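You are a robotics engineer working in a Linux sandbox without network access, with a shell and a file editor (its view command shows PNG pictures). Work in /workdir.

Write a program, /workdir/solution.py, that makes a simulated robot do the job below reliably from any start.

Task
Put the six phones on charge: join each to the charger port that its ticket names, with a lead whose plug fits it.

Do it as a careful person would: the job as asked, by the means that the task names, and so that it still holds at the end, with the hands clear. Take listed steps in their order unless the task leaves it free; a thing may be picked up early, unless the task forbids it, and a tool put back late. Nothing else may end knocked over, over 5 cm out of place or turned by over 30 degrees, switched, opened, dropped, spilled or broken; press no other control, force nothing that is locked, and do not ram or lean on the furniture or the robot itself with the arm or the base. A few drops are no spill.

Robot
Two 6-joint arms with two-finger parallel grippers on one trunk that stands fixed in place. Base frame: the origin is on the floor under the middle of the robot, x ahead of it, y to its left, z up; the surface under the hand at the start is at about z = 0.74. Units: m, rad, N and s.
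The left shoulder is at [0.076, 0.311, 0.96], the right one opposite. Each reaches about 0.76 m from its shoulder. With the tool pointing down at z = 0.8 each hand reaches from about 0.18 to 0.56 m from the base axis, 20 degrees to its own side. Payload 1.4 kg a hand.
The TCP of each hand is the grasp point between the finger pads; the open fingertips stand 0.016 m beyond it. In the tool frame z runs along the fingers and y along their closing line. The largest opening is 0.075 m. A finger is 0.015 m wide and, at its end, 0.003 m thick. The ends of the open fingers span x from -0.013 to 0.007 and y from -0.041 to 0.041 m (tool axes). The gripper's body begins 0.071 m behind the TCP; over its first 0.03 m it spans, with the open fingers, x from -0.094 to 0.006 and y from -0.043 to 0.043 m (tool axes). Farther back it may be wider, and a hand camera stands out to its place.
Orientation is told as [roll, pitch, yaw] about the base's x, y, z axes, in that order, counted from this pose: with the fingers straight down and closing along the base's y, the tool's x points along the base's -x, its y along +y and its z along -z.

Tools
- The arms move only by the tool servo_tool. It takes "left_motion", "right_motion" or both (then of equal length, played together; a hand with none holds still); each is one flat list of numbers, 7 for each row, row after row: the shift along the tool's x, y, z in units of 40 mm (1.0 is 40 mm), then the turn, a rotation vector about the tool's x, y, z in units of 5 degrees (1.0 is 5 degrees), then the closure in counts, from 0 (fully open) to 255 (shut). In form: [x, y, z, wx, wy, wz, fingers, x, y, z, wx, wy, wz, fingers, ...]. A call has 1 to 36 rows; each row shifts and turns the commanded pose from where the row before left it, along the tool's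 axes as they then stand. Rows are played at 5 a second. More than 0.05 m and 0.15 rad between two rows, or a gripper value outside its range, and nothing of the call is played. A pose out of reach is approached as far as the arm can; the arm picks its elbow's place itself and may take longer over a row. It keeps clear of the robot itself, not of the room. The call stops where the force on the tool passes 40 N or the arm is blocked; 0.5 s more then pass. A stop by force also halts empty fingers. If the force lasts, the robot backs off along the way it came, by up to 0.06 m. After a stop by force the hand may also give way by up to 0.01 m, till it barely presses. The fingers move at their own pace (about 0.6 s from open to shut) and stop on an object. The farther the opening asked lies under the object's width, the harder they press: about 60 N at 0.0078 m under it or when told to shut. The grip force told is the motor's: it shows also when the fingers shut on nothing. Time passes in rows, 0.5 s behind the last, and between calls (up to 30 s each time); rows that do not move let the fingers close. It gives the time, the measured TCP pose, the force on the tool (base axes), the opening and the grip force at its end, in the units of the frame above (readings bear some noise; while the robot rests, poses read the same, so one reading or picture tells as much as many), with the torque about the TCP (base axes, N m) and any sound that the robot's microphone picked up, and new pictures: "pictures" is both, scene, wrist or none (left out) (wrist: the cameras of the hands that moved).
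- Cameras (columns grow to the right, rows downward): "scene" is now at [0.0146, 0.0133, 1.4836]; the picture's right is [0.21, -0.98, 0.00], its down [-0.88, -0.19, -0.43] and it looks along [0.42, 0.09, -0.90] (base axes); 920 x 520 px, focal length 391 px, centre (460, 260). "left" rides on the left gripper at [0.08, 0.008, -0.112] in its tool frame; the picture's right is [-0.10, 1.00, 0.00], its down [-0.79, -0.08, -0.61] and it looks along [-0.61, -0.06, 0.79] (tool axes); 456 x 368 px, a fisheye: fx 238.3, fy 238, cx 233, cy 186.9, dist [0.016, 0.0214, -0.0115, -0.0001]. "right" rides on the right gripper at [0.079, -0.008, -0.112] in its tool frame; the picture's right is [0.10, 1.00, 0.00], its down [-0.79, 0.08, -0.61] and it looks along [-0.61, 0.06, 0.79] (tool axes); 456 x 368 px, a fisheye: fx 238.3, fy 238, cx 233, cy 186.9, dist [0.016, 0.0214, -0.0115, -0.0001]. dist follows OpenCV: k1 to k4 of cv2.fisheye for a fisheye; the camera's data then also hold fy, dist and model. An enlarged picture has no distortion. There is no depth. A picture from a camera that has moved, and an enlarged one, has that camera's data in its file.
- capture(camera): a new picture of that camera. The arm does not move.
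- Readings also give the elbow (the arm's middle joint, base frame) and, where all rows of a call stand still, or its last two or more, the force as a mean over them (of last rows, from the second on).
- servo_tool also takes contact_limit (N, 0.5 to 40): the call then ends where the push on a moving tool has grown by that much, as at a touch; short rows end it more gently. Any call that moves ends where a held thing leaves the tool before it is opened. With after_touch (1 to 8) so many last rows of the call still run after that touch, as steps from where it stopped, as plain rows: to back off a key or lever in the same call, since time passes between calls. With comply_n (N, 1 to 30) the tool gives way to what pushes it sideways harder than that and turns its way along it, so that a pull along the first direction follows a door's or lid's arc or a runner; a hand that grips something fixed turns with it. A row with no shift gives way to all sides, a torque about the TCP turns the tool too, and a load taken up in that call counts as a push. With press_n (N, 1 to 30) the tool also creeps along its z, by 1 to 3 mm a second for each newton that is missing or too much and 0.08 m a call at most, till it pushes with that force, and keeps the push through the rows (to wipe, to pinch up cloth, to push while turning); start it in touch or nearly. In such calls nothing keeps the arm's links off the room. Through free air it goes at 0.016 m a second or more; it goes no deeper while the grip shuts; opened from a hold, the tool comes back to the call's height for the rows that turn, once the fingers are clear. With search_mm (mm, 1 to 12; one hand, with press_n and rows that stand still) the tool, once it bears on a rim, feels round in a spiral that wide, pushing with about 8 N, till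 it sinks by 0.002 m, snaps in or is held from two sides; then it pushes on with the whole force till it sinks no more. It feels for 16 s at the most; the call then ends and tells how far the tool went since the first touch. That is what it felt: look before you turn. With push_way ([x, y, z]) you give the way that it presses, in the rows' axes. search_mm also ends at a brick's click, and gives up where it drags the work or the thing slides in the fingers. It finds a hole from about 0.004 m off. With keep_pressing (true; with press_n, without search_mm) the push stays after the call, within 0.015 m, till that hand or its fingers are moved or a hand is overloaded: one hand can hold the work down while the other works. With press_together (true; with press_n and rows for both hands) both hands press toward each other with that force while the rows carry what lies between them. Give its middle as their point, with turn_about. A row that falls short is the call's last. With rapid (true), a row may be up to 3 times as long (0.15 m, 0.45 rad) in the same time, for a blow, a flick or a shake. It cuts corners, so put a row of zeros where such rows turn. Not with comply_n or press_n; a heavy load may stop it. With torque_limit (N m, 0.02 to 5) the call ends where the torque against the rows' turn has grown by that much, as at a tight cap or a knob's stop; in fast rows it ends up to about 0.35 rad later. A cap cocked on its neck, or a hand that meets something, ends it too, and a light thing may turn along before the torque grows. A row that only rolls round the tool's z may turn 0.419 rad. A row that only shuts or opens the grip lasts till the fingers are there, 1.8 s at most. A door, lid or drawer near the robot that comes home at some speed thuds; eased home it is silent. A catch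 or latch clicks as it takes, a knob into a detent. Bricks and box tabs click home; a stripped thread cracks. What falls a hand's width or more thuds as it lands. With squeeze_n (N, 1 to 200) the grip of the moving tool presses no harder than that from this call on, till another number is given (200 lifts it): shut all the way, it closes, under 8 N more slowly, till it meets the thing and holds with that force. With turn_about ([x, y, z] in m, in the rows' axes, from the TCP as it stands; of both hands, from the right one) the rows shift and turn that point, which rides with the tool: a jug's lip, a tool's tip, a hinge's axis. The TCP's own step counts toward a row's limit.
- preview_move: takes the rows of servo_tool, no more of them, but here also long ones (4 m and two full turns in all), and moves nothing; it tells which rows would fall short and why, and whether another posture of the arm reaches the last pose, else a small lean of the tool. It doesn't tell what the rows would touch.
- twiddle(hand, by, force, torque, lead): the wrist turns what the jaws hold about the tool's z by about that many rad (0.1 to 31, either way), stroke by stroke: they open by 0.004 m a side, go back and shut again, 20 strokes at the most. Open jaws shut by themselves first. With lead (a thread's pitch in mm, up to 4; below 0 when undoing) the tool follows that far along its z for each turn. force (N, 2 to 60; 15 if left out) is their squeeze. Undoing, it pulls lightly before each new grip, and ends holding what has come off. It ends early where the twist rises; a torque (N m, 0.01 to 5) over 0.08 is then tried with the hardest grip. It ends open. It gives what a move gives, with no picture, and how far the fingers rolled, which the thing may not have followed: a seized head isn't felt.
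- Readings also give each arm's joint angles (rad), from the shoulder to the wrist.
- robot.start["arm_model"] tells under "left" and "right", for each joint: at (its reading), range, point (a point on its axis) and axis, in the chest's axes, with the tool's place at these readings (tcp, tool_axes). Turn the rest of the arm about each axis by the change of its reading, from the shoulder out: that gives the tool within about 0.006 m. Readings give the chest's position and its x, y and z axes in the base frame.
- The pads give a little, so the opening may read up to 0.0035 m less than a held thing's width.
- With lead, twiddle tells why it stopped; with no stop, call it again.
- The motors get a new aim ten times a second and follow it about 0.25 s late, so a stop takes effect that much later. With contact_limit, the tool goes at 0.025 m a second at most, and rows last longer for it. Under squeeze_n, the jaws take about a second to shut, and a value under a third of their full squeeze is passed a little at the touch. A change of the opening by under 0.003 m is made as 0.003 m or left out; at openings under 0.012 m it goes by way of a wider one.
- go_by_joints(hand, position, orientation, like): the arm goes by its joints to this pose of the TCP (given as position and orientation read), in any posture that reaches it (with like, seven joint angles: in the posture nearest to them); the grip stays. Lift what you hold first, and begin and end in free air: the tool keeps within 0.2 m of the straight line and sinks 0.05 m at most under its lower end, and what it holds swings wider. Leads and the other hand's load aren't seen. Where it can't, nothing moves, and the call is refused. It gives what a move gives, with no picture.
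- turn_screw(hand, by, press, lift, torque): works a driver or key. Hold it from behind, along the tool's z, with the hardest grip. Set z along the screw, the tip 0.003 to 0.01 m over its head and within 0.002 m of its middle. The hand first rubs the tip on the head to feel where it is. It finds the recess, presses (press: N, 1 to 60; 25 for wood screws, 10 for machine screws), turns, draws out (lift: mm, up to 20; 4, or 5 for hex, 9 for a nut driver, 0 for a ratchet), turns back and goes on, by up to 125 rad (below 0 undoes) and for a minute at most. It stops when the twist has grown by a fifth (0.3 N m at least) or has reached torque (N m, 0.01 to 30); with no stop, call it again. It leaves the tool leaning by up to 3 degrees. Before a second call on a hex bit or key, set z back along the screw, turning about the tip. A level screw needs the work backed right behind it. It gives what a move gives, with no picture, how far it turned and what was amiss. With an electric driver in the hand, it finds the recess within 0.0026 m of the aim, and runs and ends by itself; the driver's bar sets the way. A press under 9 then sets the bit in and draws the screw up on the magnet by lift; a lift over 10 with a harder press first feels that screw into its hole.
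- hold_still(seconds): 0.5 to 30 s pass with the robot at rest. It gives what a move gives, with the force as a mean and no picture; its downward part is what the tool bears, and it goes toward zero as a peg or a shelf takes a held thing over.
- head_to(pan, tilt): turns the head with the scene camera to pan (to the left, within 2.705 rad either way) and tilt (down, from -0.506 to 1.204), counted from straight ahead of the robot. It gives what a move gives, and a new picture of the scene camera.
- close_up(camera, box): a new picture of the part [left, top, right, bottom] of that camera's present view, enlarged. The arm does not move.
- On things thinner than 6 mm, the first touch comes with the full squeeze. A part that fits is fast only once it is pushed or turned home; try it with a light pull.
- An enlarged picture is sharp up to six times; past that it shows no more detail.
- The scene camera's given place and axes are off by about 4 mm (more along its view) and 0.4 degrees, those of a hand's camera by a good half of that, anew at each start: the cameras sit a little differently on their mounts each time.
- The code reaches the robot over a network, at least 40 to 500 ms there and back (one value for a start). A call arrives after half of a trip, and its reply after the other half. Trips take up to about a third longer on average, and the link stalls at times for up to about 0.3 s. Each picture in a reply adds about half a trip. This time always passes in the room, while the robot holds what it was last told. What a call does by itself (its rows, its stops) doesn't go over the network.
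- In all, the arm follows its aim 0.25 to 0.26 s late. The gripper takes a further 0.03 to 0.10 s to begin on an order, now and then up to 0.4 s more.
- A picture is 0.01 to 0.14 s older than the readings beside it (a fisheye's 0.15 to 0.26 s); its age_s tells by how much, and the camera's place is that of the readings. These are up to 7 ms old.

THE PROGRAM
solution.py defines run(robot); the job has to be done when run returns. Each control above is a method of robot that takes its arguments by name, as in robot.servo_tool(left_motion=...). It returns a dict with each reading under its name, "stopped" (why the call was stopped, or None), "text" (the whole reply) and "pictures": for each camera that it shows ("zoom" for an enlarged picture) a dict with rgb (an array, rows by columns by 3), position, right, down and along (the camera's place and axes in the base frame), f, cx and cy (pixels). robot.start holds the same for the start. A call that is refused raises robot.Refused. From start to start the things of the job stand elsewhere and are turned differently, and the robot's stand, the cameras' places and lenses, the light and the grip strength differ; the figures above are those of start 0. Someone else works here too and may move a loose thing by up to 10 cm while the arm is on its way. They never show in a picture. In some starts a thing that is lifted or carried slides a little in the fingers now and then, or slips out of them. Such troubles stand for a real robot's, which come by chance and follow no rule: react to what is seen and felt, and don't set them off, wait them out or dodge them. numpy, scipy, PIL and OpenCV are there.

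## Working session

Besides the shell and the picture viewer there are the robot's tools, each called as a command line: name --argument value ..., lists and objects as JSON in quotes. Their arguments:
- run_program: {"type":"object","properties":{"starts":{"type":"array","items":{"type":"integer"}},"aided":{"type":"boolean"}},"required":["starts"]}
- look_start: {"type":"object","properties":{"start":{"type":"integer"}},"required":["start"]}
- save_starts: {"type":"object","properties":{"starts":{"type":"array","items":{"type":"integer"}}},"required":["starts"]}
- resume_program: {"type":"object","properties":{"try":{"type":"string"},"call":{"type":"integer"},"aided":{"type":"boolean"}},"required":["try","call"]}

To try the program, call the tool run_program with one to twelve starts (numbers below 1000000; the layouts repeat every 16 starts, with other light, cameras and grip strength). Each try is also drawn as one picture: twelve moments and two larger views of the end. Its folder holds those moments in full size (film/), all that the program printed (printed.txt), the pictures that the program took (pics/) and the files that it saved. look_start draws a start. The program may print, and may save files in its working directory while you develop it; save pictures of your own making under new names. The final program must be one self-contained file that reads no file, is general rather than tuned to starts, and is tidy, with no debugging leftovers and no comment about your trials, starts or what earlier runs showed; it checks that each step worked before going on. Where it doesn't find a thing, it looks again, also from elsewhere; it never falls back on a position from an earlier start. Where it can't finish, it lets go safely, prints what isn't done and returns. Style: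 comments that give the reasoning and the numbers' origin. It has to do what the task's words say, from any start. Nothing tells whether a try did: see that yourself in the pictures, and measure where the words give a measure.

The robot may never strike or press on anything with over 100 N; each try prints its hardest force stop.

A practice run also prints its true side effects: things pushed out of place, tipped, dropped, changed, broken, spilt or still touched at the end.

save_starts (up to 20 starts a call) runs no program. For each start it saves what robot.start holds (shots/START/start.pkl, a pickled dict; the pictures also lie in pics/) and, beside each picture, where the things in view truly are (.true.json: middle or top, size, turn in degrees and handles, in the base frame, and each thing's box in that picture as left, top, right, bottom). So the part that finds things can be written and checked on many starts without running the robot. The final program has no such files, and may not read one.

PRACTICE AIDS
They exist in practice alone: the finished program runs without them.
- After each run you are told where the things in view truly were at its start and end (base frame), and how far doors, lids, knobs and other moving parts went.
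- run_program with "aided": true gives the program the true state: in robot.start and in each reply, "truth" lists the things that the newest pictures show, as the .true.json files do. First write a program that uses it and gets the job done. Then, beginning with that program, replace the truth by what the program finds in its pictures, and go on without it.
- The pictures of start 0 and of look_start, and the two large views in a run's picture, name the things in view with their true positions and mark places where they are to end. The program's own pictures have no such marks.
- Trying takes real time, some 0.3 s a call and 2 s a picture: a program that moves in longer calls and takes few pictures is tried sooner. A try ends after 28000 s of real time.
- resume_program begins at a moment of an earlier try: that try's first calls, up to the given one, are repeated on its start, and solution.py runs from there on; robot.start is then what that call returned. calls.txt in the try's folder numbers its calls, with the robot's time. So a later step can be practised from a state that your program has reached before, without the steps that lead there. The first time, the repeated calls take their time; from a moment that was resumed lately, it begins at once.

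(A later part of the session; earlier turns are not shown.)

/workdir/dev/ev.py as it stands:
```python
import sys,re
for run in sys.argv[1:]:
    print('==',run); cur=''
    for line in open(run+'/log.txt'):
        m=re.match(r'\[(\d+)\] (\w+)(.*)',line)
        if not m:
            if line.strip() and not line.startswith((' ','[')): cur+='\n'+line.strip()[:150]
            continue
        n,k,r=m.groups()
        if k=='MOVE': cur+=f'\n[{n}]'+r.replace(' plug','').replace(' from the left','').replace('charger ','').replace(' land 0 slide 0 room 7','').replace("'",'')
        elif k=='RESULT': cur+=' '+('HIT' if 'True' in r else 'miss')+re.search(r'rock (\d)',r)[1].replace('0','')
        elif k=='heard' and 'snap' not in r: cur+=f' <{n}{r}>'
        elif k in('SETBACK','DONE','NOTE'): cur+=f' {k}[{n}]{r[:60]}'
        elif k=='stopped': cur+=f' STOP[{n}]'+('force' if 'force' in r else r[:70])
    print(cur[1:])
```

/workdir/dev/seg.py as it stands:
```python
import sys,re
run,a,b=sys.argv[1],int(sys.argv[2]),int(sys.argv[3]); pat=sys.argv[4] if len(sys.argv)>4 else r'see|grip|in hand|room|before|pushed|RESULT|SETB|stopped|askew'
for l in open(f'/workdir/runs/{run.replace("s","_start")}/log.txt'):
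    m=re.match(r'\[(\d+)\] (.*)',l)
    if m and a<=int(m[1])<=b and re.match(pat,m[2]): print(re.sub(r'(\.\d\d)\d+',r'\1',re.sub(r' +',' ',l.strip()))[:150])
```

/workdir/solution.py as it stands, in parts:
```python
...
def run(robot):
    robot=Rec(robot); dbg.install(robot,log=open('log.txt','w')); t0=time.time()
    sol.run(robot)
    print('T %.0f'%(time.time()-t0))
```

```bash
cd /workdir && cat > dev/ev2.py <<'E'
import sys,subprocess,re
out=subprocess.run(['python3','/workdir/dev/ev.py']+sys.argv[1:],capture_output=True,text=True).stdout
for l in out.split('\n'):
    l=re.sub(r' +',' ',l)
    if re.search(r'==|miss|NOTE|SETB|STOP|HIT\d|HOLD|REV|pop|thud|DONE|reseat|Trace|Error',l): print(l[:210])
E
python3 dev/ev2.py runs/029_start*
```

```text
== runs/029_start1
[89] teal wide [-107. 191.] -22 port 2 [l] q1.49 miss miss HIT3
[210] pink small [-12. 112.] 2 phone 3 [l] q1.47 HOLD2 HIT
[288] white small [-107. -38.] -15 phone 4 [l, r] q1.48 land 0 slide 5 room 7 miss miss HIT
[516] black wide [-107. 259.] 60 port 4 [l] q1.11 land 0 slide 29 room -2 NOTE[516] tow left [-214. 163.] [-54. -15.] NOTE[523] tow grip 2.8
[532] black pin [-96. 243.] 46 phone 2 [l] q1.26 land 21 slide 0 room -1 NOTE[532] tow left [-213. 163.] [-42. -13.] STOP[539]: stopped in row 2 (left hand): the held thing left the tool; the comm NOTE[539] tow
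[588] black pin [-94. 229.] 59 phone 2 [l] q1.48 HIT DONE[627] 12
== runs/029_start10
[463] teal wide [-133. 165.] -8 port 2 [l] q1.42 land -3 slide 14 room 7 HIT DONE[504] 12
== runs/029_start11
[45] white small [-81. -62.] 9 phone 4 [l, r] q1.49 miss miss miss miss SETBACK[137] the white small plug does not go into phone 4 from the left
[186] white small [-129. -213.] -46 phone 4 [r] q1.34 land 15 slide 0 room 7 miss miss HIT
[617] pink small [-13. 119.] -24 phone 3 [l] q1.48 land 0 slide 0 room -10 HOLD5 NOTE[617] tow left [-35. 128.] [-47. 21.] NOTE[624] tow grip 2.7
[633] pink small [-32. 160.] 13 phone 3 [l] q1.50 HIT DONE[671] 12
== runs/029_start5
[124] black pin [-103. 296.] 62 phone 2 [l] q1.46 land 0 slide 0 room -2 NOTE[124] tow left [-153. 219.] [-60. -46.] NOTE[131] tow grip 2.9
[179] black pin [-139. 236.] 61 phone 2 [l] q1.44 land 3 slide 33 room -2 STOP[191]force HIT
[483] brown wide [-132. -122.] 12 port 3 [l, r] q1.21 land -30 slide 39 room 7 HIT DONE[521] 12
== runs/029_start8
[199] brown pin [-112. -146.] -2 phone 6 [l, r] q1.49 land -21 slide 15 room 7 STOP[225]: stopped in row 12 (right hand): the arm was blocked; the commanded p HIT3
[470] yellow small [ -24. -296.] 4 phone 5 [r] q1.50 HIT DONE[508] 12
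== runs/029_start9
[277] white small [-85. -42.] 43 phone 4 [l, r] q0.89 land 21 slide 0 room -1 NOTE[277] tow right [-142. -113.] [ 27. -71.] NOTE[284] tow grip 2.5
[373] white small [-79. -72.] 76 phone 4 [r] q1.00 land -3 slide 32 room -2 miss STOP[424]: stopped in row 2 (right hand): the arm was blocked; the commanded po miss STOP[440]: stopped in row 2 (right hand): th
[469] white wide [-90. -52.] 70 port 1 [r] q1.06 land 0 slide 35 room -2 NOTE[469] tow right [-103. -87.] [-41. -32.] NOTE[476] tow grip 2.9
[485] white wide [-125. -83.] 64 port 1 [r] q1.25 land -42 slide 58 room 1 NOTE[500] handed over
[511] white small [ -14. -186.] 40 phone 4 [r] q1.14 land 0 slide 0 room -10 HOLD5 NOTE[511] tow right [ -32. -201.] [-40. -27.] NOTE[518] tow grip 1.5
[527] white wide [-149. 106.] 60 port 1 [l, r] q1.47 HIT3
[600] black pin [-26. 220.] 78 phone 2 [l] q1.32 land 0 slide 0 room -10 HOLD5 NOTE[600] tow left [-147. 83.] [-52. -4.] NOTE[607] tow grip 2.7
[616] black pin [-39. 190.] 71 phone 2 [l] q1.43 land 0 slide 0 room -16 HOLD5 NOTE[616] tow left [-153. 76.] [-52. 2.] NOTE[623] tow grip 2.9
[632] black pin [-51. 166.] 67 phone 2 [l, r] q1.07 land -42 slide 45 room 5 HOLD4 HIT
[674] white small [ -16. -180.] 20 phone 4 [r] q1.31 HOLD4 SETBACK[689] the white small plug sits badly in the fingers
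[700] white small [ -96. -149.] 20 phone 4 [r] q1.24 NOTE[700] tow right [-118. -159.] [-41. -32.] NOTE[707] tow grip 2.3
[716] white small [-127. -130.] 72 phone 4 [r] q1.29 SETBACK[720] the white small plug is not where it was seen
[727] white small [-127. -130.] 72 phone 4 [r] q1.28 SETBACK[731] the white small plug is not where it was seen
[738] white small [-127. -130.] 71 phone 4 [r] q1.28 NOTE[738] tow right [-133. -153.] [ 11. -51.] NOTE[745] tow grip 2.7
[754] white small [-117. -139.] 68 phone 4 [r] q1.45 miss miss HIT5 DONE[834] 12
```

```bash
cd /workdir && python3 dev/seg.py 029s11 45 137 'see|grip|in hand|room|before|pushed|NOTE'; python3 dev/seg.py 029s11 60 76 'scrub|locate';  python3 dev/seg.py 029s1 89 165 'grip|in hand|before|pushed'; python3 dev/seg.py 029s1 288 370 'grip|in hand|before|pushed'; python3 dev/seg.py 029s9 373 469 'grip|in hand|before|pushed'; python3 dev/seg.py 029s5 179 193 'see|down|grip|stopped'
```

```text
[49] see white small plug share 1.00 [-1.29 -0.41 -0.05 0.02 1.58 0.25]
[51] see white small plug share 1.00 [-0.93 -0.27 -0.59 0.12 0.19 0.05]
[55] grip 11.2
[56] in hand share 0.96 [ 2.04 -0.09 0.26 0.11 -1.69 0.6 ] first 0.96
[60] in hand share 0.93 [ 1.24 0.04 -0.45 0.16 -0.43 0.39] first 0.93
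[60] room 16.67 tilt 30.07 roll -0.28
[64] before [-6.7 -1.12 -4.17]
[74] pushed 21.0 0 [ 0.93 -1.06 -1.23]
[78] in hand share 0.96 [ 1.26 0.04 -0.42 0.26 -0.6 0.36] first 0.96
[78] room 16.70 tilt 29.88 roll -0.40
[82] before [-6.28 -1.35 -3.86]
[95] pushed 21.0 0 [ 1.82 -1.41 2.22]
[99] in hand share 0.91 [ 1.19 0.04 -0.21 0.21 -1.18 0.33] first 0.91
[99] room 16.68 tilt 29.29 roll -0.38
[103] before [-7.22 -1.3 -3.87]
[112] pushed 21.0 0 [ 1.56 -1.66 -0.37]
[116] in hand share 0.92 [ 1.25 0.03 0.26 0.15 -2.8 0.2 ] first 0.92
[116] room 16.34 tilt 27.66 roll -0.34
[120] before [-6.45 -1.74 -3.47]
[136] pushed 21.0 0 [ 0.8 -1.93 0.05]
[62] locate right at [ -48. -163. 41.] n 175 share 1.00 d [-1.3 1.23 0.04] [0.1 0.1 0.14] sig [1.27 1.24 1.28]
[64] locate right at [ -35. -167. 39.] n 28 share 1.00 d [-0.27 0.52 -0.29] [0.03 0.04 0.07] sig [1.1 1.07 1.23]
[66] scrub 2.5 -2.6 [ 1.44 4.35 -0.36] [3.5 0.8 0. ]
[67] scrub -2.5 -2.0 [2.66 0.87 0.45] [ 3.5 -0.8 -0.34]
[68] scrub 2.5 -1.4 [ 1.58 4.24 -0.19] [ 3.5 0.52 -0.7 ]
[69] scrub -2.5 -0.8 [ 2.76 -0.69 0.36] [ 3.5 -1.31 -0.89]
[70] scrub 2.5 -0.2 [2.05 2.92 0.24] [ 3.5 0.26 -1.06]
[71] scrub -2.5 0.4 [ 2.82 -4.04 0.5 ] [ 3.5 -1.58 -1.12]
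[72] scrub 2.5 1.0 [ 1.81 -1.24 0.82] [ 3.5 0.2 -1.14]
[73] scrub -2.5 1.6 [ 2.76 -5.51 0.99] [ 3.5 -1.35 -1.11]
[99] grip 14.6
[100] in hand share 0.89 [ 0.2 0.04 -0.11 -0.34 -0.63 0.11] first 0.89
[104] in hand share 0.83 [ 0.22 -0.03 -0.1 0.16 -0.17 -0. ] first 0.83
[108] before [-6.67 2.89 -3.45]
[121] pushed 21.0 0 [ 1.68 2.25 -3.29]
[125] in hand share 0.86 [ 0.19 -0.01 -0.51 0.21 0.56 0.04] first 0.86
[129] before [-7.06 1.35 -3.94]
[144] pushed 21.0 0 [1.24 3.11 0.26]
[148] in hand share 0.86 [ 0.14 -0.01 -0.16 0.12 -0.33 0.03] first 0.86
[152] before [-6.7 2.97 -2.3 ]
[161] pushed 21.0 0 [ 6.5 0.72 -0.63]
[162] pushed 22.0 3 [10.19 -0.38 1.77]
[298] grip 11.0
[299] in hand share 0.94 [ 1.68 -0.04 0.52 -0.04 -1.68 0.21] first 0.94
[304] in hand share 0.96 [ 0.84 0.01 -0.35 0.05 -0.28 0.24] first 0.96
[308] before [-5.62 -1.54 -3.47]
[318] pushed 21.0 0 [-0.08 -0.97 0.03]
[322] in hand share 0.89 [ 1.13 -0.01 0.3 0.01 -3.06 0.28] first 0.89
[326] before [-5.28 -1.88 -3.08]
[340] pushed 21.0 0 [ 0.63 -0.25 1.24]
[344] in hand share 0.88 [ 1.13 -0.02 0.34 0.08 -3.19 0.31] first 0.88
[348] before [-5.15 -1.51 -2.63]
[355] pushed 21.0 0 [ 7.56 1.01 -0.98]
[385] grip 11.0
[386] in hand share 0.47 [ -2.63 -0.05 1.63 0.71 -11.38 1.64] first 0.34
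[391] in hand share 0.78 [ 1.03 -0.1 -2.89 -0.25 4.33 -0.37] first 0.78
[395] before [-4.88 -1.33 -3.97]
[407] pushed 21.0 0 [ 2.41 0.28 -1.85]
[411] in hand share 0.82 [ 0.82 -0.12 -3.72 -0.36 6.73 -0.48] first 0.82
[415] before [-6.16 -0.81 -3.7 ]
[425] pushed 21.0 0 [-3.46 -1.74 -2.57]
[429] in hand share 0.83 [ 0.9 -0.14 -3.86 -0.48 6.87 -0.53] first 0.83
[433] before [-6.76 -0.57 -3.56]
[441] pushed 21.0 0 [-3.88 -1.78 -3.88]
[445] in hand share 0.83 [ 1.04 -0.2 -4.16 -1.61 7.05 -0.52] first 0.83
[449] before [-5.68 -0.73 -3.61]
[457] pushed 21.0 0 [-3.41 -1.37 -3.22]
[183] see black pin plug share 0.73 [-0.86 -0.56 0.1 -0.93 -1.15 -0.2 ]
[185] see black pin plug share 0.66 [-0.33 0.19 -0.81 -0.52 2.27 -0.1 ]
[188] see black pin plug share 0.58 [-0.72 -0.41 0.42 -0.38 -2.2 -0.22]
[190] down [ 0.35 3.03 1.63 -0.56 0.02 0.23] z -1.58
[191] stopped: stopped in row 1 (left hand): the force on the tool passed its limit at 40 N (the readings are from after the stop); the commanded pose
[191] grip 7.2
```

```bash
cd /workdir && wc -l src/*.py && cat dev/build.py && cat solution.py && ls runs | tail -12
```

```text
  177 src/a_geom.py
  142 src/b_station.py
  124 src/c_scene.py
  148 src/d_plugs.py
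  295 src/e_arm.py
  171 src/f_table.py
  323 src/g_hand.py
  266 src/h_job.py
 1646 total
import glob,sys
src=''.join(open(f).read() for f in sorted(glob.glob('/workdir/src/?_*.py')))
open('/workdir/dev/sol.py','w').write(src+'\n\nDBG = print\nSHOW = lambda *a, **k: None\n')
import sys,time; sys.path.insert(0,'/workdir/dev')
import sol
from rec import Rec
import dbg
def run(robot):
    robot=Rec(robot); dbg.install(robot,log=open('log.txt','w')); t0=time.time()
    sol.run(robot)
    print('T %.0f'%(time.time()-t0))
028_start1
028_start4
028_start5
028_start6
028_start7
028_start8
029_start1
029_start10
029_start11
029_start5
029_start8
029_start9
```

```bash
cd /workdir && cat src/a_geom.py src/b_station.py src/c_scene.py
```

```text
"""Put six phones on charge.

HEADER
"""
from collections import Counter
from contextlib import suppress
from itertools import combinations, permutations, product

import cv2
import numpy as np
from scipy import ndimage
from scipy.linalg import block_diag
from scipy.optimize import linear_sum_assignment
from scipy.spatial.transform import Rotation

DEG = np.pi / 180
X, Y, Z = np.eye(3)


class Setback(Exception):
    """A step did not work out; the hand has to let go and the table be looked at anew."""


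# ---------------------------------------------------------------- geometry

def rigid(shift=(0, 0, 0), turn=np.eye(3)):
    pose = np.eye(4)
    pose[:3, :3], pose[:3, 3] = turn, shift
    return pose


def turned(axis, angle):
    return rigid(turn=Rotation.from_rotvec(np.multiply(axis, angle)).as_matrix())


def motion(six):
    """The pose that a shift and a rotation vector stand for."""
    return rigid(six[:3], Rotation.from_rotvec(six[3:]).as_matrix())


def as_six(pose):
    return np.r_[pose[:3, 3], Rotation.from_matrix(pose[:3, :3]).as_rotvec()]


def inverse(pose):
    return rigid(-pose[:3, :3].T @ pose[:3, 3], pose[:3, :3].T)


def carry(pose, points):
    return np.asarray(points, float) @ pose[:3, :3].T + pose[:3, 3]


def between(start, end, part):
    """The pose so far along the straight way from start to end."""
    return start @ motion(as_six(inverse(start) @ end) * part)


def heading(pose):
    return np.arctan2(pose[1, 0], pose[0, 0])


def spread(mm, degrees):
    """Covariance of a pose from the standard deviations of its shifts and turns."""
    return np.diag(np.r_[np.ones(3) * mm, np.ones(3) * degrees * DEG] ** 2)


def corners(xs, ys, zs):
    return np.array([(x, y, z) for x in xs for y in ys for z in zs], float)


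# ---------------------------------------------------------------- pictures

class View:
    """A pinhole picture. `told` is the camera's pose as the robot gives it, `pose` the best
    guess of it in the station frame; its axes are the picture's right, down and along."""

    def __init__(self, picture, correction=np.eye(4)):
        self.rgb = picture["rgb"].astype(np.float32)
        self.f = picture["f"]
        self.centre = np.array([picture["cx"], picture["cy"]]) - 0.5
        self.size = np.array(self.rgb.shape[1::-1])
        self.told = camera_pose(picture)
        self.pose = correction @ self.told

    def pixels(self, seen):
        """Pixels of points given in the camera's frame."""
        return self.centre + self.f * seen[..., :2] / np.maximum(seen[..., 2:], 1.0)

    def project(self, points):
        return self.pixels(carry(inverse(self.pose), points))

    def inside(self, pixels, margin=0):
        return np.all((pixels >= margin) & (pixels <= self.size - 1 - margin), axis=-1)

    def cover(self, solids):
        """Mask of what convex solids hide; each is given by its corners in the station frame."""
        mask = np.zeros(self.rgb.shape[:2], np.uint8)
        for solid in solids:
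            cv2.fillConvexPoly(mask, cv2.convexHull(self.project(solid).round().astype(np.int32)), 1)
        return mask


def camera_pose(picture):
    axes = np.column_stack([picture["right"], picture["down"], picture["along"]])
    return rigid(1000 * np.asarray(picture["position"]), Rotation.from_matrix(axes).as_matrix())


def sample(image, pixels):
    pixels = pixels.astype(np.float32)
    return cv2.remap(image, pixels[..., 0], pixels[..., 1], cv2.INTER_LINEAR, borderMode=cv2.BORDER_REPLICATE)


def lattice(xs, ys, zs):
    """Points of a plane, one of the three being a single number; rows and columns as given."""
    return np.stack(np.meshgrid(xs, ys, zs, indexing="ij"), -1).squeeze()


def flatten(views, points):
    """Picture of a lattice of points, each from the view that has it farthest from its border."""
    image = np.zeros(points.shape[:2] + (3,), np.float32)
    best = np.zeros(points.shape[:2])
    for view in views:
        pixels = view.project(points)
        room = np.minimum(pixels, view.size - 1 - pixels).min(-1)
        image[room > best] = sample(view.rgb, pixels)[room > best]
        best = np.maximum(best, room)
    return image


def profiles(image, pixels, normals, reach):
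    """The image along each normal, in steps of a pixel, averaged a little along the edge."""
    line = pixels[:, None] + normals[:, None] * np.arange(-reach, reach + 1)[:, None]
    side = normals[:, None, ::-1] * (1, -1)
    return np.mean([sample(image, line + side * k) for k in (-1.5, 0, 1.5)], axis=0)


def steepest(slope, fit_to_be_edge, reach):
    """Offset of the steepest allowed place within reach of each profile's middle; nan for none."""
    offsets = np.arange(slope.shape[1]) - slope.shape[1] // 2
    before, after = np.roll(slope, 1, 1), np.roll(slope, -1, 1)
    peak = (slope >= before) & (slope > after) & fit_to_be_edge & (np.abs(offsets) <= reach)
    worth = np.where(peak, slope / (1 + (offsets / reach) ** 2), 0)
    at = np.arange(len(slope)), worth.argmax(1)
    vertex = (before[at] - after[at]) / np.minimum(2 * (before[at] + after[at] - 2 * slope[at]), -1e-6)
    return np.where(worth[at] > 0, offsets[at[1]] + vertex, np.nan)


def fit_pose(view, guess, doubt, outline, find, reaches, noise, change=np.zeros(6)):
    """Fit a thing's edges to a picture, by robust least squares with the guess as a prior.

    guess: the thing's pose in the camera's frame; doubt: its covariance, in the thing's frame.
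    outline(pose) gives points on edges (thing's frame), their normals in the picture and tags;
    find(pixels, normals, tags, reach) how far along its normal each edge is seen.
    reaches: how far to look in each round (mm); noise: the error of one such sighting (mm).
    Returns the correction of the guess, its covariance, the points and which of them agree.
    """
    # A seventh unknown is how far blur and glare push all edges outwards.
    prior, change = np.linalg.inv(block_diag(doubt, 0.08 ** 2)), np.r_[change, 0]
    for reach in reaches:
        pose = guess @ motion(change[:6])
        points, normals, tags = outline(pose)
        if len(points) == 0:
            return change[:6], doubt, points, np.zeros(0, bool)
        seen = carry(pose, points)
        scale = view.f / seen[:, 2]
        offsets = find(view.pixels(seen), normals, tags, max(2, round(reach * np.median(scale))))
        found = np.isfinite(offsets)
        across = np.c_[normals, -np.sum(normals * seen[:, :2], 1) / seen[:, 2]] @ pose[:3, :3]
        slopes = np.c_[across, np.cross(points, across), np.ones(len(points))]
        wanted = np.nan_to_num(offsets) / scale + slopes[:, :6] @ change[:6]
        fine = max(0.15, 0.5 / np.median(scale))  # neither model nor picture is better than this
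        for width in np.maximum(fine, reach * np.array([1, 0.5, 0.3, 0.2, 0.2])):
            weights = found / (1 + ((wanted - slopes @ change) / width) ** 2) / noise ** 2
            known = prior + slopes.T @ (slopes * weights[:, None])
            change = np.linalg.solve(known, slopes.T @ (weights * wanted))
    agree = found & (np.abs(wanted - slopes @ change) < 2.5 * fine)
    return change[:6], np.linalg.inv(known)[:6, :6], points, agree


# ---------------------------------------------------------------- the station

# Sizes of the equipment, measured from pictures.
PORT_HEIGHT = 30.0                       # every port, on the charger and on the cradled phones
PORT_PITCH = 34.0
CHARGER_TOP, CHARGER_HALF = 50.0, 106.0
NUMBER_X, NUMBER_HALF = 21.85, (16.5, 14.0)  # black number plates on the charger's top
PHONE_TOP = 36.7
TICKET_HALF = (20.1, 19.1)
OPENING = {"wide": (6.7, 2.9), "small": (4.5, 1.45), "pin": (1.9, 1.9)}  # half width, half height


class Port:
    def __init__(self, name, kind, y):
        self.name, self.kind = name, kind
        self.place = np.array([0.0, y, PORT_HEIGHT])
        self.colour = None  # of the lead that is plugged in

    def edges(self):
        half_width, half_height = OPENING[self.kind]
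        if self.kind != "pin":
            return panel_edges(self.place, Y * half_width, Z * half_height, 1)
        angles = np.arange(32) * np.pi / 16
        out = np.outer(np.cos(angles), Y) + np.outer(np.sin(angles), Z)
        return np.hstack([self.place + out * half_width, out, np.cross(out, X), np.ones((32, 1))])


def panel_edges(middle, first, second, sign):
    """Samples of a rectangle's edges, kept off its corners: rows of point, outward direction,
    direction along the edge, and +1 where the outside is the brighter side, else -1."""
    rows = []
    for out, along in ((first, second), (-first, second), (second, first), (-second, first)):
        length = np.linalg.norm(along)
        for part in np.linspace(-0.65, 0.65, 7 if length > 4 else 4):
            rows.append(np.r_[middle + out + part * along, out / np.linalg.norm(out), along / length, sign])
    return np.array(rows)


class Station:
    """The charger and the phones in a row with it, as edges that a camera can be located by."""

    def __init__(self):
        self.charger = [Port(f"charger port {k + 1}", "wide", (2.5 - k) * PORT_PITCH) for k in range(6)]
        self.phones = []   # their ports
        self.tickets = []  # middles, in the order of the phones

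    def filled(self):
        return [port for port in self.charger + self.phones if port.colour]

    def obstacles(self):
        """Points on what the fingers can run into: the top edge of the charger and the phones, the
        cradles' posts, which stand out by 8 mm on either side of a phone's port, and the plugs that are in."""
        ys = np.arange(-450.0, 450, 2)
        aside = np.abs(ys[:, None] - [port.place[1] for port in self.phones]).min(1)
        edge = np.c_[-8 * ((aside > 17) & (aside < 32)), ys, np.where(np.abs(ys) < CHARGER_HALF, CHARGER_TOP, PHONE_TOP)]
        return np.vstack([edge] + [self.plug_in(port) for port in self.filled()])

    @staticmethod
    def plug_in(port):
        """Points on the plug that sits, or will sit, in a port, with its stiff sleeve."""
        shape = SHAPES[port.kind]
        body = corners(np.arange(-shape.length, 0, 4), np.array([-0.5, 0, 0.5]) * shape.width, (-4, 4))
        return port.place + np.vstack([body, corners(-shape.length - np.array([4, 8]), (-2.5, 2.5), (-2.5, 2.5))])

    def edges(self):
        plates = [panel_edges(np.array([NUMBER_X, port.place[1], CHARGER_TOP]),
                              X * NUMBER_HALF[0], Y * NUMBER_HALF[1], 1) for port in self.charger]
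        tickets = [panel_edges(middle, X * TICKET_HALF[0], Y * TICKET_HALF[1], -1) for middle in self.tickets]
        return np.vstack(plates + tickets + [port.edges() for port in self.charger + self.phones if not port.colour])

    def locate(self, view, doubt, hidden=()):
        """Correct view.pose by the edges in sight. Returns the covariance left and the number
        of edge samples that agree, with the share that they make up of those in sight."""
        edges = self.edges()
        mask = view.cover(hidden)
        pixels = view.project(edges[:, :3])
        edges = edges[view.inside(pixels, 5) & (sample(mask, pixels[None])[0] == 0)]
        if len(edges) < 8:
            return doubt, 0, 0.0
        guess = inverse(view.pose)
        change, left, _, agree = fit_edges(view, guess, edges, doubt, (3.0, 2.0, 1.2, 0.7, 0.5),
                                           rough_change(view, edges, doubt))
        view.pose = inverse(guess @ motion(change))
        return left, agree.sum(), agree.mean()


def edge_normals(view, pose, edges):
    """Pixels of edge samples and their normals in the picture, pointing to the brighter side."""
    pixels, out, along = (view.pixels(carry(pose, edges[:, :3] + 0.1 * step))
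                          for step in (0, edges[:, 3:6], edges[:, 6:9]))
    normals = (along - pixels)[:, ::-1] * (1, -1)
    normals *= (np.sign(np.sum(normals * (out - pixels), 1)) * edges[:, 9])[:, None]
    return pixels, normals / (np.linalg.norm(normals, axis=1, keepdims=True) + 1e-12)


def fit_edges(view, guess, edges, doubt, reaches, change=np.zeros(6)):
    grey = view.rgb.mean(2)

    def outline(pose):
        return edges[:, :3], edge_normals(view, pose, edges)[1], None

    def find(pixels, normals, _, reach):
        line = profiles(grey, pixels, normals, reach + 4)
        slope = ndimage.gaussian_filter1d(line, 1.0, order=1)
        return steepest(slope, slope > 2.0 + 0.03 * line, reach)  # well above the cameras' grain

    return fit_pose(view, guess, doubt, outline, find, reaches, 0.4, change)


def rough_change(view, edges, doubt):
    """Where the edges fit the picture best, of all shifts, rolls and distances that the doubt allows.
    The search is done at one pixel to the millimetre."""
    guess, points = inverse(view.pose), edges[:, :3]
    middle, ahead = points.mean(0), view.pose[:3, 2]
    shrink = min(1.0, carry(guess, middle)[2] / view.f)
    slopes = np.stack([(view.pixels(carry(guess @ motion(step), points)) - view.project(points)) / 1e-4
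                       for step in 1e-4 * np.eye(6)], -1)
    reach = int(np.clip(3 * shrink * np.sqrt(np.trace(slopes.mean(0) @ doubt @ slopes.mean(0).T)), 3, 45))
    roll_steps = int(2.5 * np.sqrt(ahead @ doubt[3:, 3:] @ ahead) / DEG)
    towards = np.r_[ahead, np.cross(middle, ahead)]
    range_step = 0.025 * carry(guess, middle)[2]
    range_steps = int(2.5 * np.sqrt(towards @ doubt @ towards) / range_step)

    grey = np.log(cv2.resize(view.rgb.mean(2), None, fx=shrink, fy=shrink, interpolation=cv2.INTER_AREA) + 40)
    rise = np.stack([ndimage.gaussian_filter(grey, 1.0, order=order) for order in ((0, 1), (1, 0))], -1)
    rise = np.pad(np.clip(rise, -0.1, 0.1), ((2 * reach,) * 2, (2 * reach,) * 2, (0, 0)))
    windows = np.lib.stride_tricks.sliding_window_view(rise, (2 * reach + 1,) * 2, axis=(0, 1))
    best, wanted = -np.inf, None
    for roll in np.arange(-roll_steps, roll_steps + 1) * DEG:
        for farther in np.arange(-range_steps, range_steps + 1) * range_step:
            pose = guess @ rigid(middle + ahead * farther) @ turned(ahead, roll) @ rigid(-middle)
            pixels, normals = edge_normals(view, pose, edges)
            u, v = np.clip(((pixels + 0.5) * shrink).astype(int) + reach, 0, np.array(windows.shape[1::-1]) - 1).T
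            score = np.tensordot(normals.astype(np.float32), windows[v, u], 2)
            if score.max() > best:
                shift = np.array(np.unravel_index(score.argmax(), score.shape)[::-1]) - reach
                best, wanted = score.max(), pixels + shift / shrink
    slopes, weight = slopes.reshape(-1, 6), 10 * shrink ** 2 / len(points)
    return np.linalg.solve(np.linalg.inv(doubt) + weight * slopes.T @ slopes,
                           weight * slopes.T @ (wanted - view.project(points)).ravel())


# ---------------------------------------------------------------- the head camera

MAT_IN_BASE = 740.0  # the task gives the height of the surface


def best_match(image, template):
    """Score and middle (row, column) of the place where a template fits an image best."""
    score = cv2.matchTemplate(image, template.astype(np.float32), cv2.TM_CCOEFF_NORMED)
    at = np.unravel_index(score.argmax(), score.shape)
    return score[at], np.array(at) + (np.array(template.shape) - 1) / 2


def find_charger(view):
    """Pose of the station in the base frame, from the white top with its six black plates."""
    step = 2.0
    plan = lattice(np.arange(-10, 75, step), np.arange(-116, 117, step), CHARGER_TOP)
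    template = (plan[..., 0] > -30) & (np.abs(plan[..., 1]) < CHARGER_HALF)
    on_plate = np.abs(plan[..., 1] % PORT_PITCH - PORT_PITCH / 2) < NUMBER_HALF[1]
    template = template * (1 - 0.7 * (on_plate & (np.abs(plan[..., 0] - NUMBER_X) < NUMBER_HALF[0])))
    field = lattice(np.arange(-450, 450, step), np.arange(-550, 550, step), CHARGER_TOP)
    found = []
    for yaw in np.arange(-30, 31, 2) * DEG:
        frame = rigid((500, 0, MAT_IN_BASE)) @ turned(Z, yaw)
        score, at = best_match(flatten([view], carry(frame, field)).mean(2), template)
        found.append((score, frame @ rigid(field[0, 0] + np.r_[at * step, 0] - plan.mean((0, 1)))))
    score, pose = max(found, key=lambda pair: pair[0])
    return pose if score > 0.55 else None


def glyph(image):
    """The largest bright blot of a grey image, cut out and scaled to a common size."""
    labels, _ = ndimage.label(image > (np.percentile(image, 5) + np.percentile(image, 95)) / 2)
    largest = 1 + np.bincount(labels.ravel())[1:].argmax()
    rows, columns = ndimage.find_objects(labels)[largest - 1]
    middle, half = (columns.start + columns.stop - 1) / 2, (rows.stop - rows.start) * 0.35
    grid = lattice(np.linspace(rows.start, rows.stop - 1, 40), np.linspace(middle - half, middle + half, 28), 0)
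    shape = cv2.GaussianBlur(sample((labels == largest).astype(np.float32), grid[..., 1::-1]), (0, 0), 1.0)
    shape -= shape.mean()
    return shape.ravel() / np.linalg.norm(shape)


class Head:
    """The scene camera: surveys the station once and shows the mat whenever it is asked to."""

    def __init__(self, robot):
        self.robot = robot
        self.station = Station()
        self.overview = None
        self.correction = np.eye(4)  # from the base frame, as this camera has it, to the station frame
        self.jobs = []               # (a phone's port, the charger port that its ticket names)

    def zoom(self, point, width):
        """An enlarged picture that is about so many mm wide at a point."""
        self.overview.pose = self.correction @ self.overview.told
        size = self.overview.size
        half = np.maximum(width / 2 * self.overview.f / carry(inverse(self.overview.pose), point)[2], size[0] / 12)
        half = half * size / size[0]
        middle = np.clip(self.overview.project(point), half, size - half)
        box = [int(v) for v in np.r_[middle - half, middle + half]]
        return View(self.robot.close_up(camera="scene", box=box)["pictures"]["zoom"], self.correction)

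    def survey(self):
        """Find the charger, the phones and their ports, and read the tickets."""
        for pan, tilt in ((0.0, 0.95), (0.0, 0.85), (0.25, 0.95), (-0.25, 0.95), (0.0, 1.1)):
            self.overview = View(self.robot.head_to(pan=pan, tilt=tilt)["pictures"]["scene"])
            pose = find_charger(self.overview)
            if pose is None:
                continue
            self.station, self.correction = Station(), inverse(pose)
            self.register(self.zoom((20, 0, 40), 300), spread((6, 6, 6), (0.5, 0.5, 2)))
            views = [self.zoom((40, y, 40), 360) for y in (270, 0, -270)]
            self.find_phones(views)
            if len(self.station.phones) == 6 and self.read_tickets(views):
                return True
        return False

    def register(self, view, doubt):
        _, count, _ = self.station.locate(view, doubt)
        if count > 100:
            self.correction = view.pose @ inverse(view.told)

    def find_phones(self, views):
        """Each yellow ticket marks a phone; its port is in the end face, in line with the ticket."""
        plan = lattice(np.arange(10, 130, 0.5), np.arange(-440, 440, 0.5), PHONE_TOP)
        image = flatten(views, plan)
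        yellow = image[..., :2].min(2) - image[..., 2]
        labels, _ = ndimage.label(ndimage.binary_fill_holes(yellow > 0.5 * np.percentile(yellow, 97)))
        for rows, columns in reversed(sorted(ndimage.find_objects(labels), key=lambda box: box[1].start)):
            patch = plan[rows, columns].reshape(-1, 3)
            if np.abs(np.ptp(patch, axis=0)[:2] / 2 - TICKET_HALF).max() > 2.5:
                continue
            ticket = patch.mean(0)
            view = max(views, key=lambda v: -abs(v.project(ticket)[0] - v.size[0] / 2))
            port = self.find_port(view, ticket[1], len(self.station.phones) + 1)
            edges = panel_edges(ticket, X * TICKET_HALF[0], Y * TICKET_HALF[1], -1)
            shift = fit_edges(view, inverse(view.pose), edges, spread((2, 2, 0.01), 0.001), (1.5, 0.7))[0]
            self.station.phones.append(port)
            self.station.tickets.append(ticket + shift[:3])

    @staticmethod
    def find_port(view, y, number):
        """A dark opening in a light rim: flat for a small plug, round for a pin."""
        step = 0.2
        face = lattice(0, np.arange(-12, 12.1, step), np.arange(-6, 6.1, step))
        image = flatten([view], face + (0, y, PORT_HEIGHT)).min(2)
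        near = np.abs(lattice(0, np.arange(-7, 7.1, step), np.arange(-3.6, 3.7, step))[..., 1:])
        outside = {"small": (near - OPENING["small"]).max(2), "pin": np.linalg.norm(near, axis=2) - OPENING["pin"][0]}
        matches = {kind: best_match(image, ndimage.gaussian_filter((gap > 0) * (0.4 + 0.6 * (gap < 0.7)), 2))
                   for kind, gap in outside.items()}
        kind = max(matches, key=lambda k: matches[k][0])
        return Port(f"phone {number} from the left", kind, y + face[0, 0, 1] + matches[kind][1][0] * step)

    def read_tickets(self, views):
        """The tickets are in the type of the charger's own numbers, which so serve as patterns."""
        numbers = [glyph(flatten(views, lattice(np.arange(15, -15, -0.3), np.arange(12, -12, -0.3), 0)
                                 + (NUMBER_X, port.place[1], CHARGER_TOP)).mean(2)) for port in self.station.charger]
        written = [glyph(-flatten(views, lattice(np.arange(10, -19.5, -0.3), np.arange(14, -14, -0.3), 0)
                                  + ticket).mean(2)) for ticket in self.station.tickets]
        likeness = np.array(written) @ np.array(numbers).T
        phones, ports = linear_sum_assignment(-likeness)
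        self.jobs = [(self.station.phones[i], self.station.charger[j]) for i, j in zip(phones, ports)]
        return likeness[phones, ports].min() > 0.6
```

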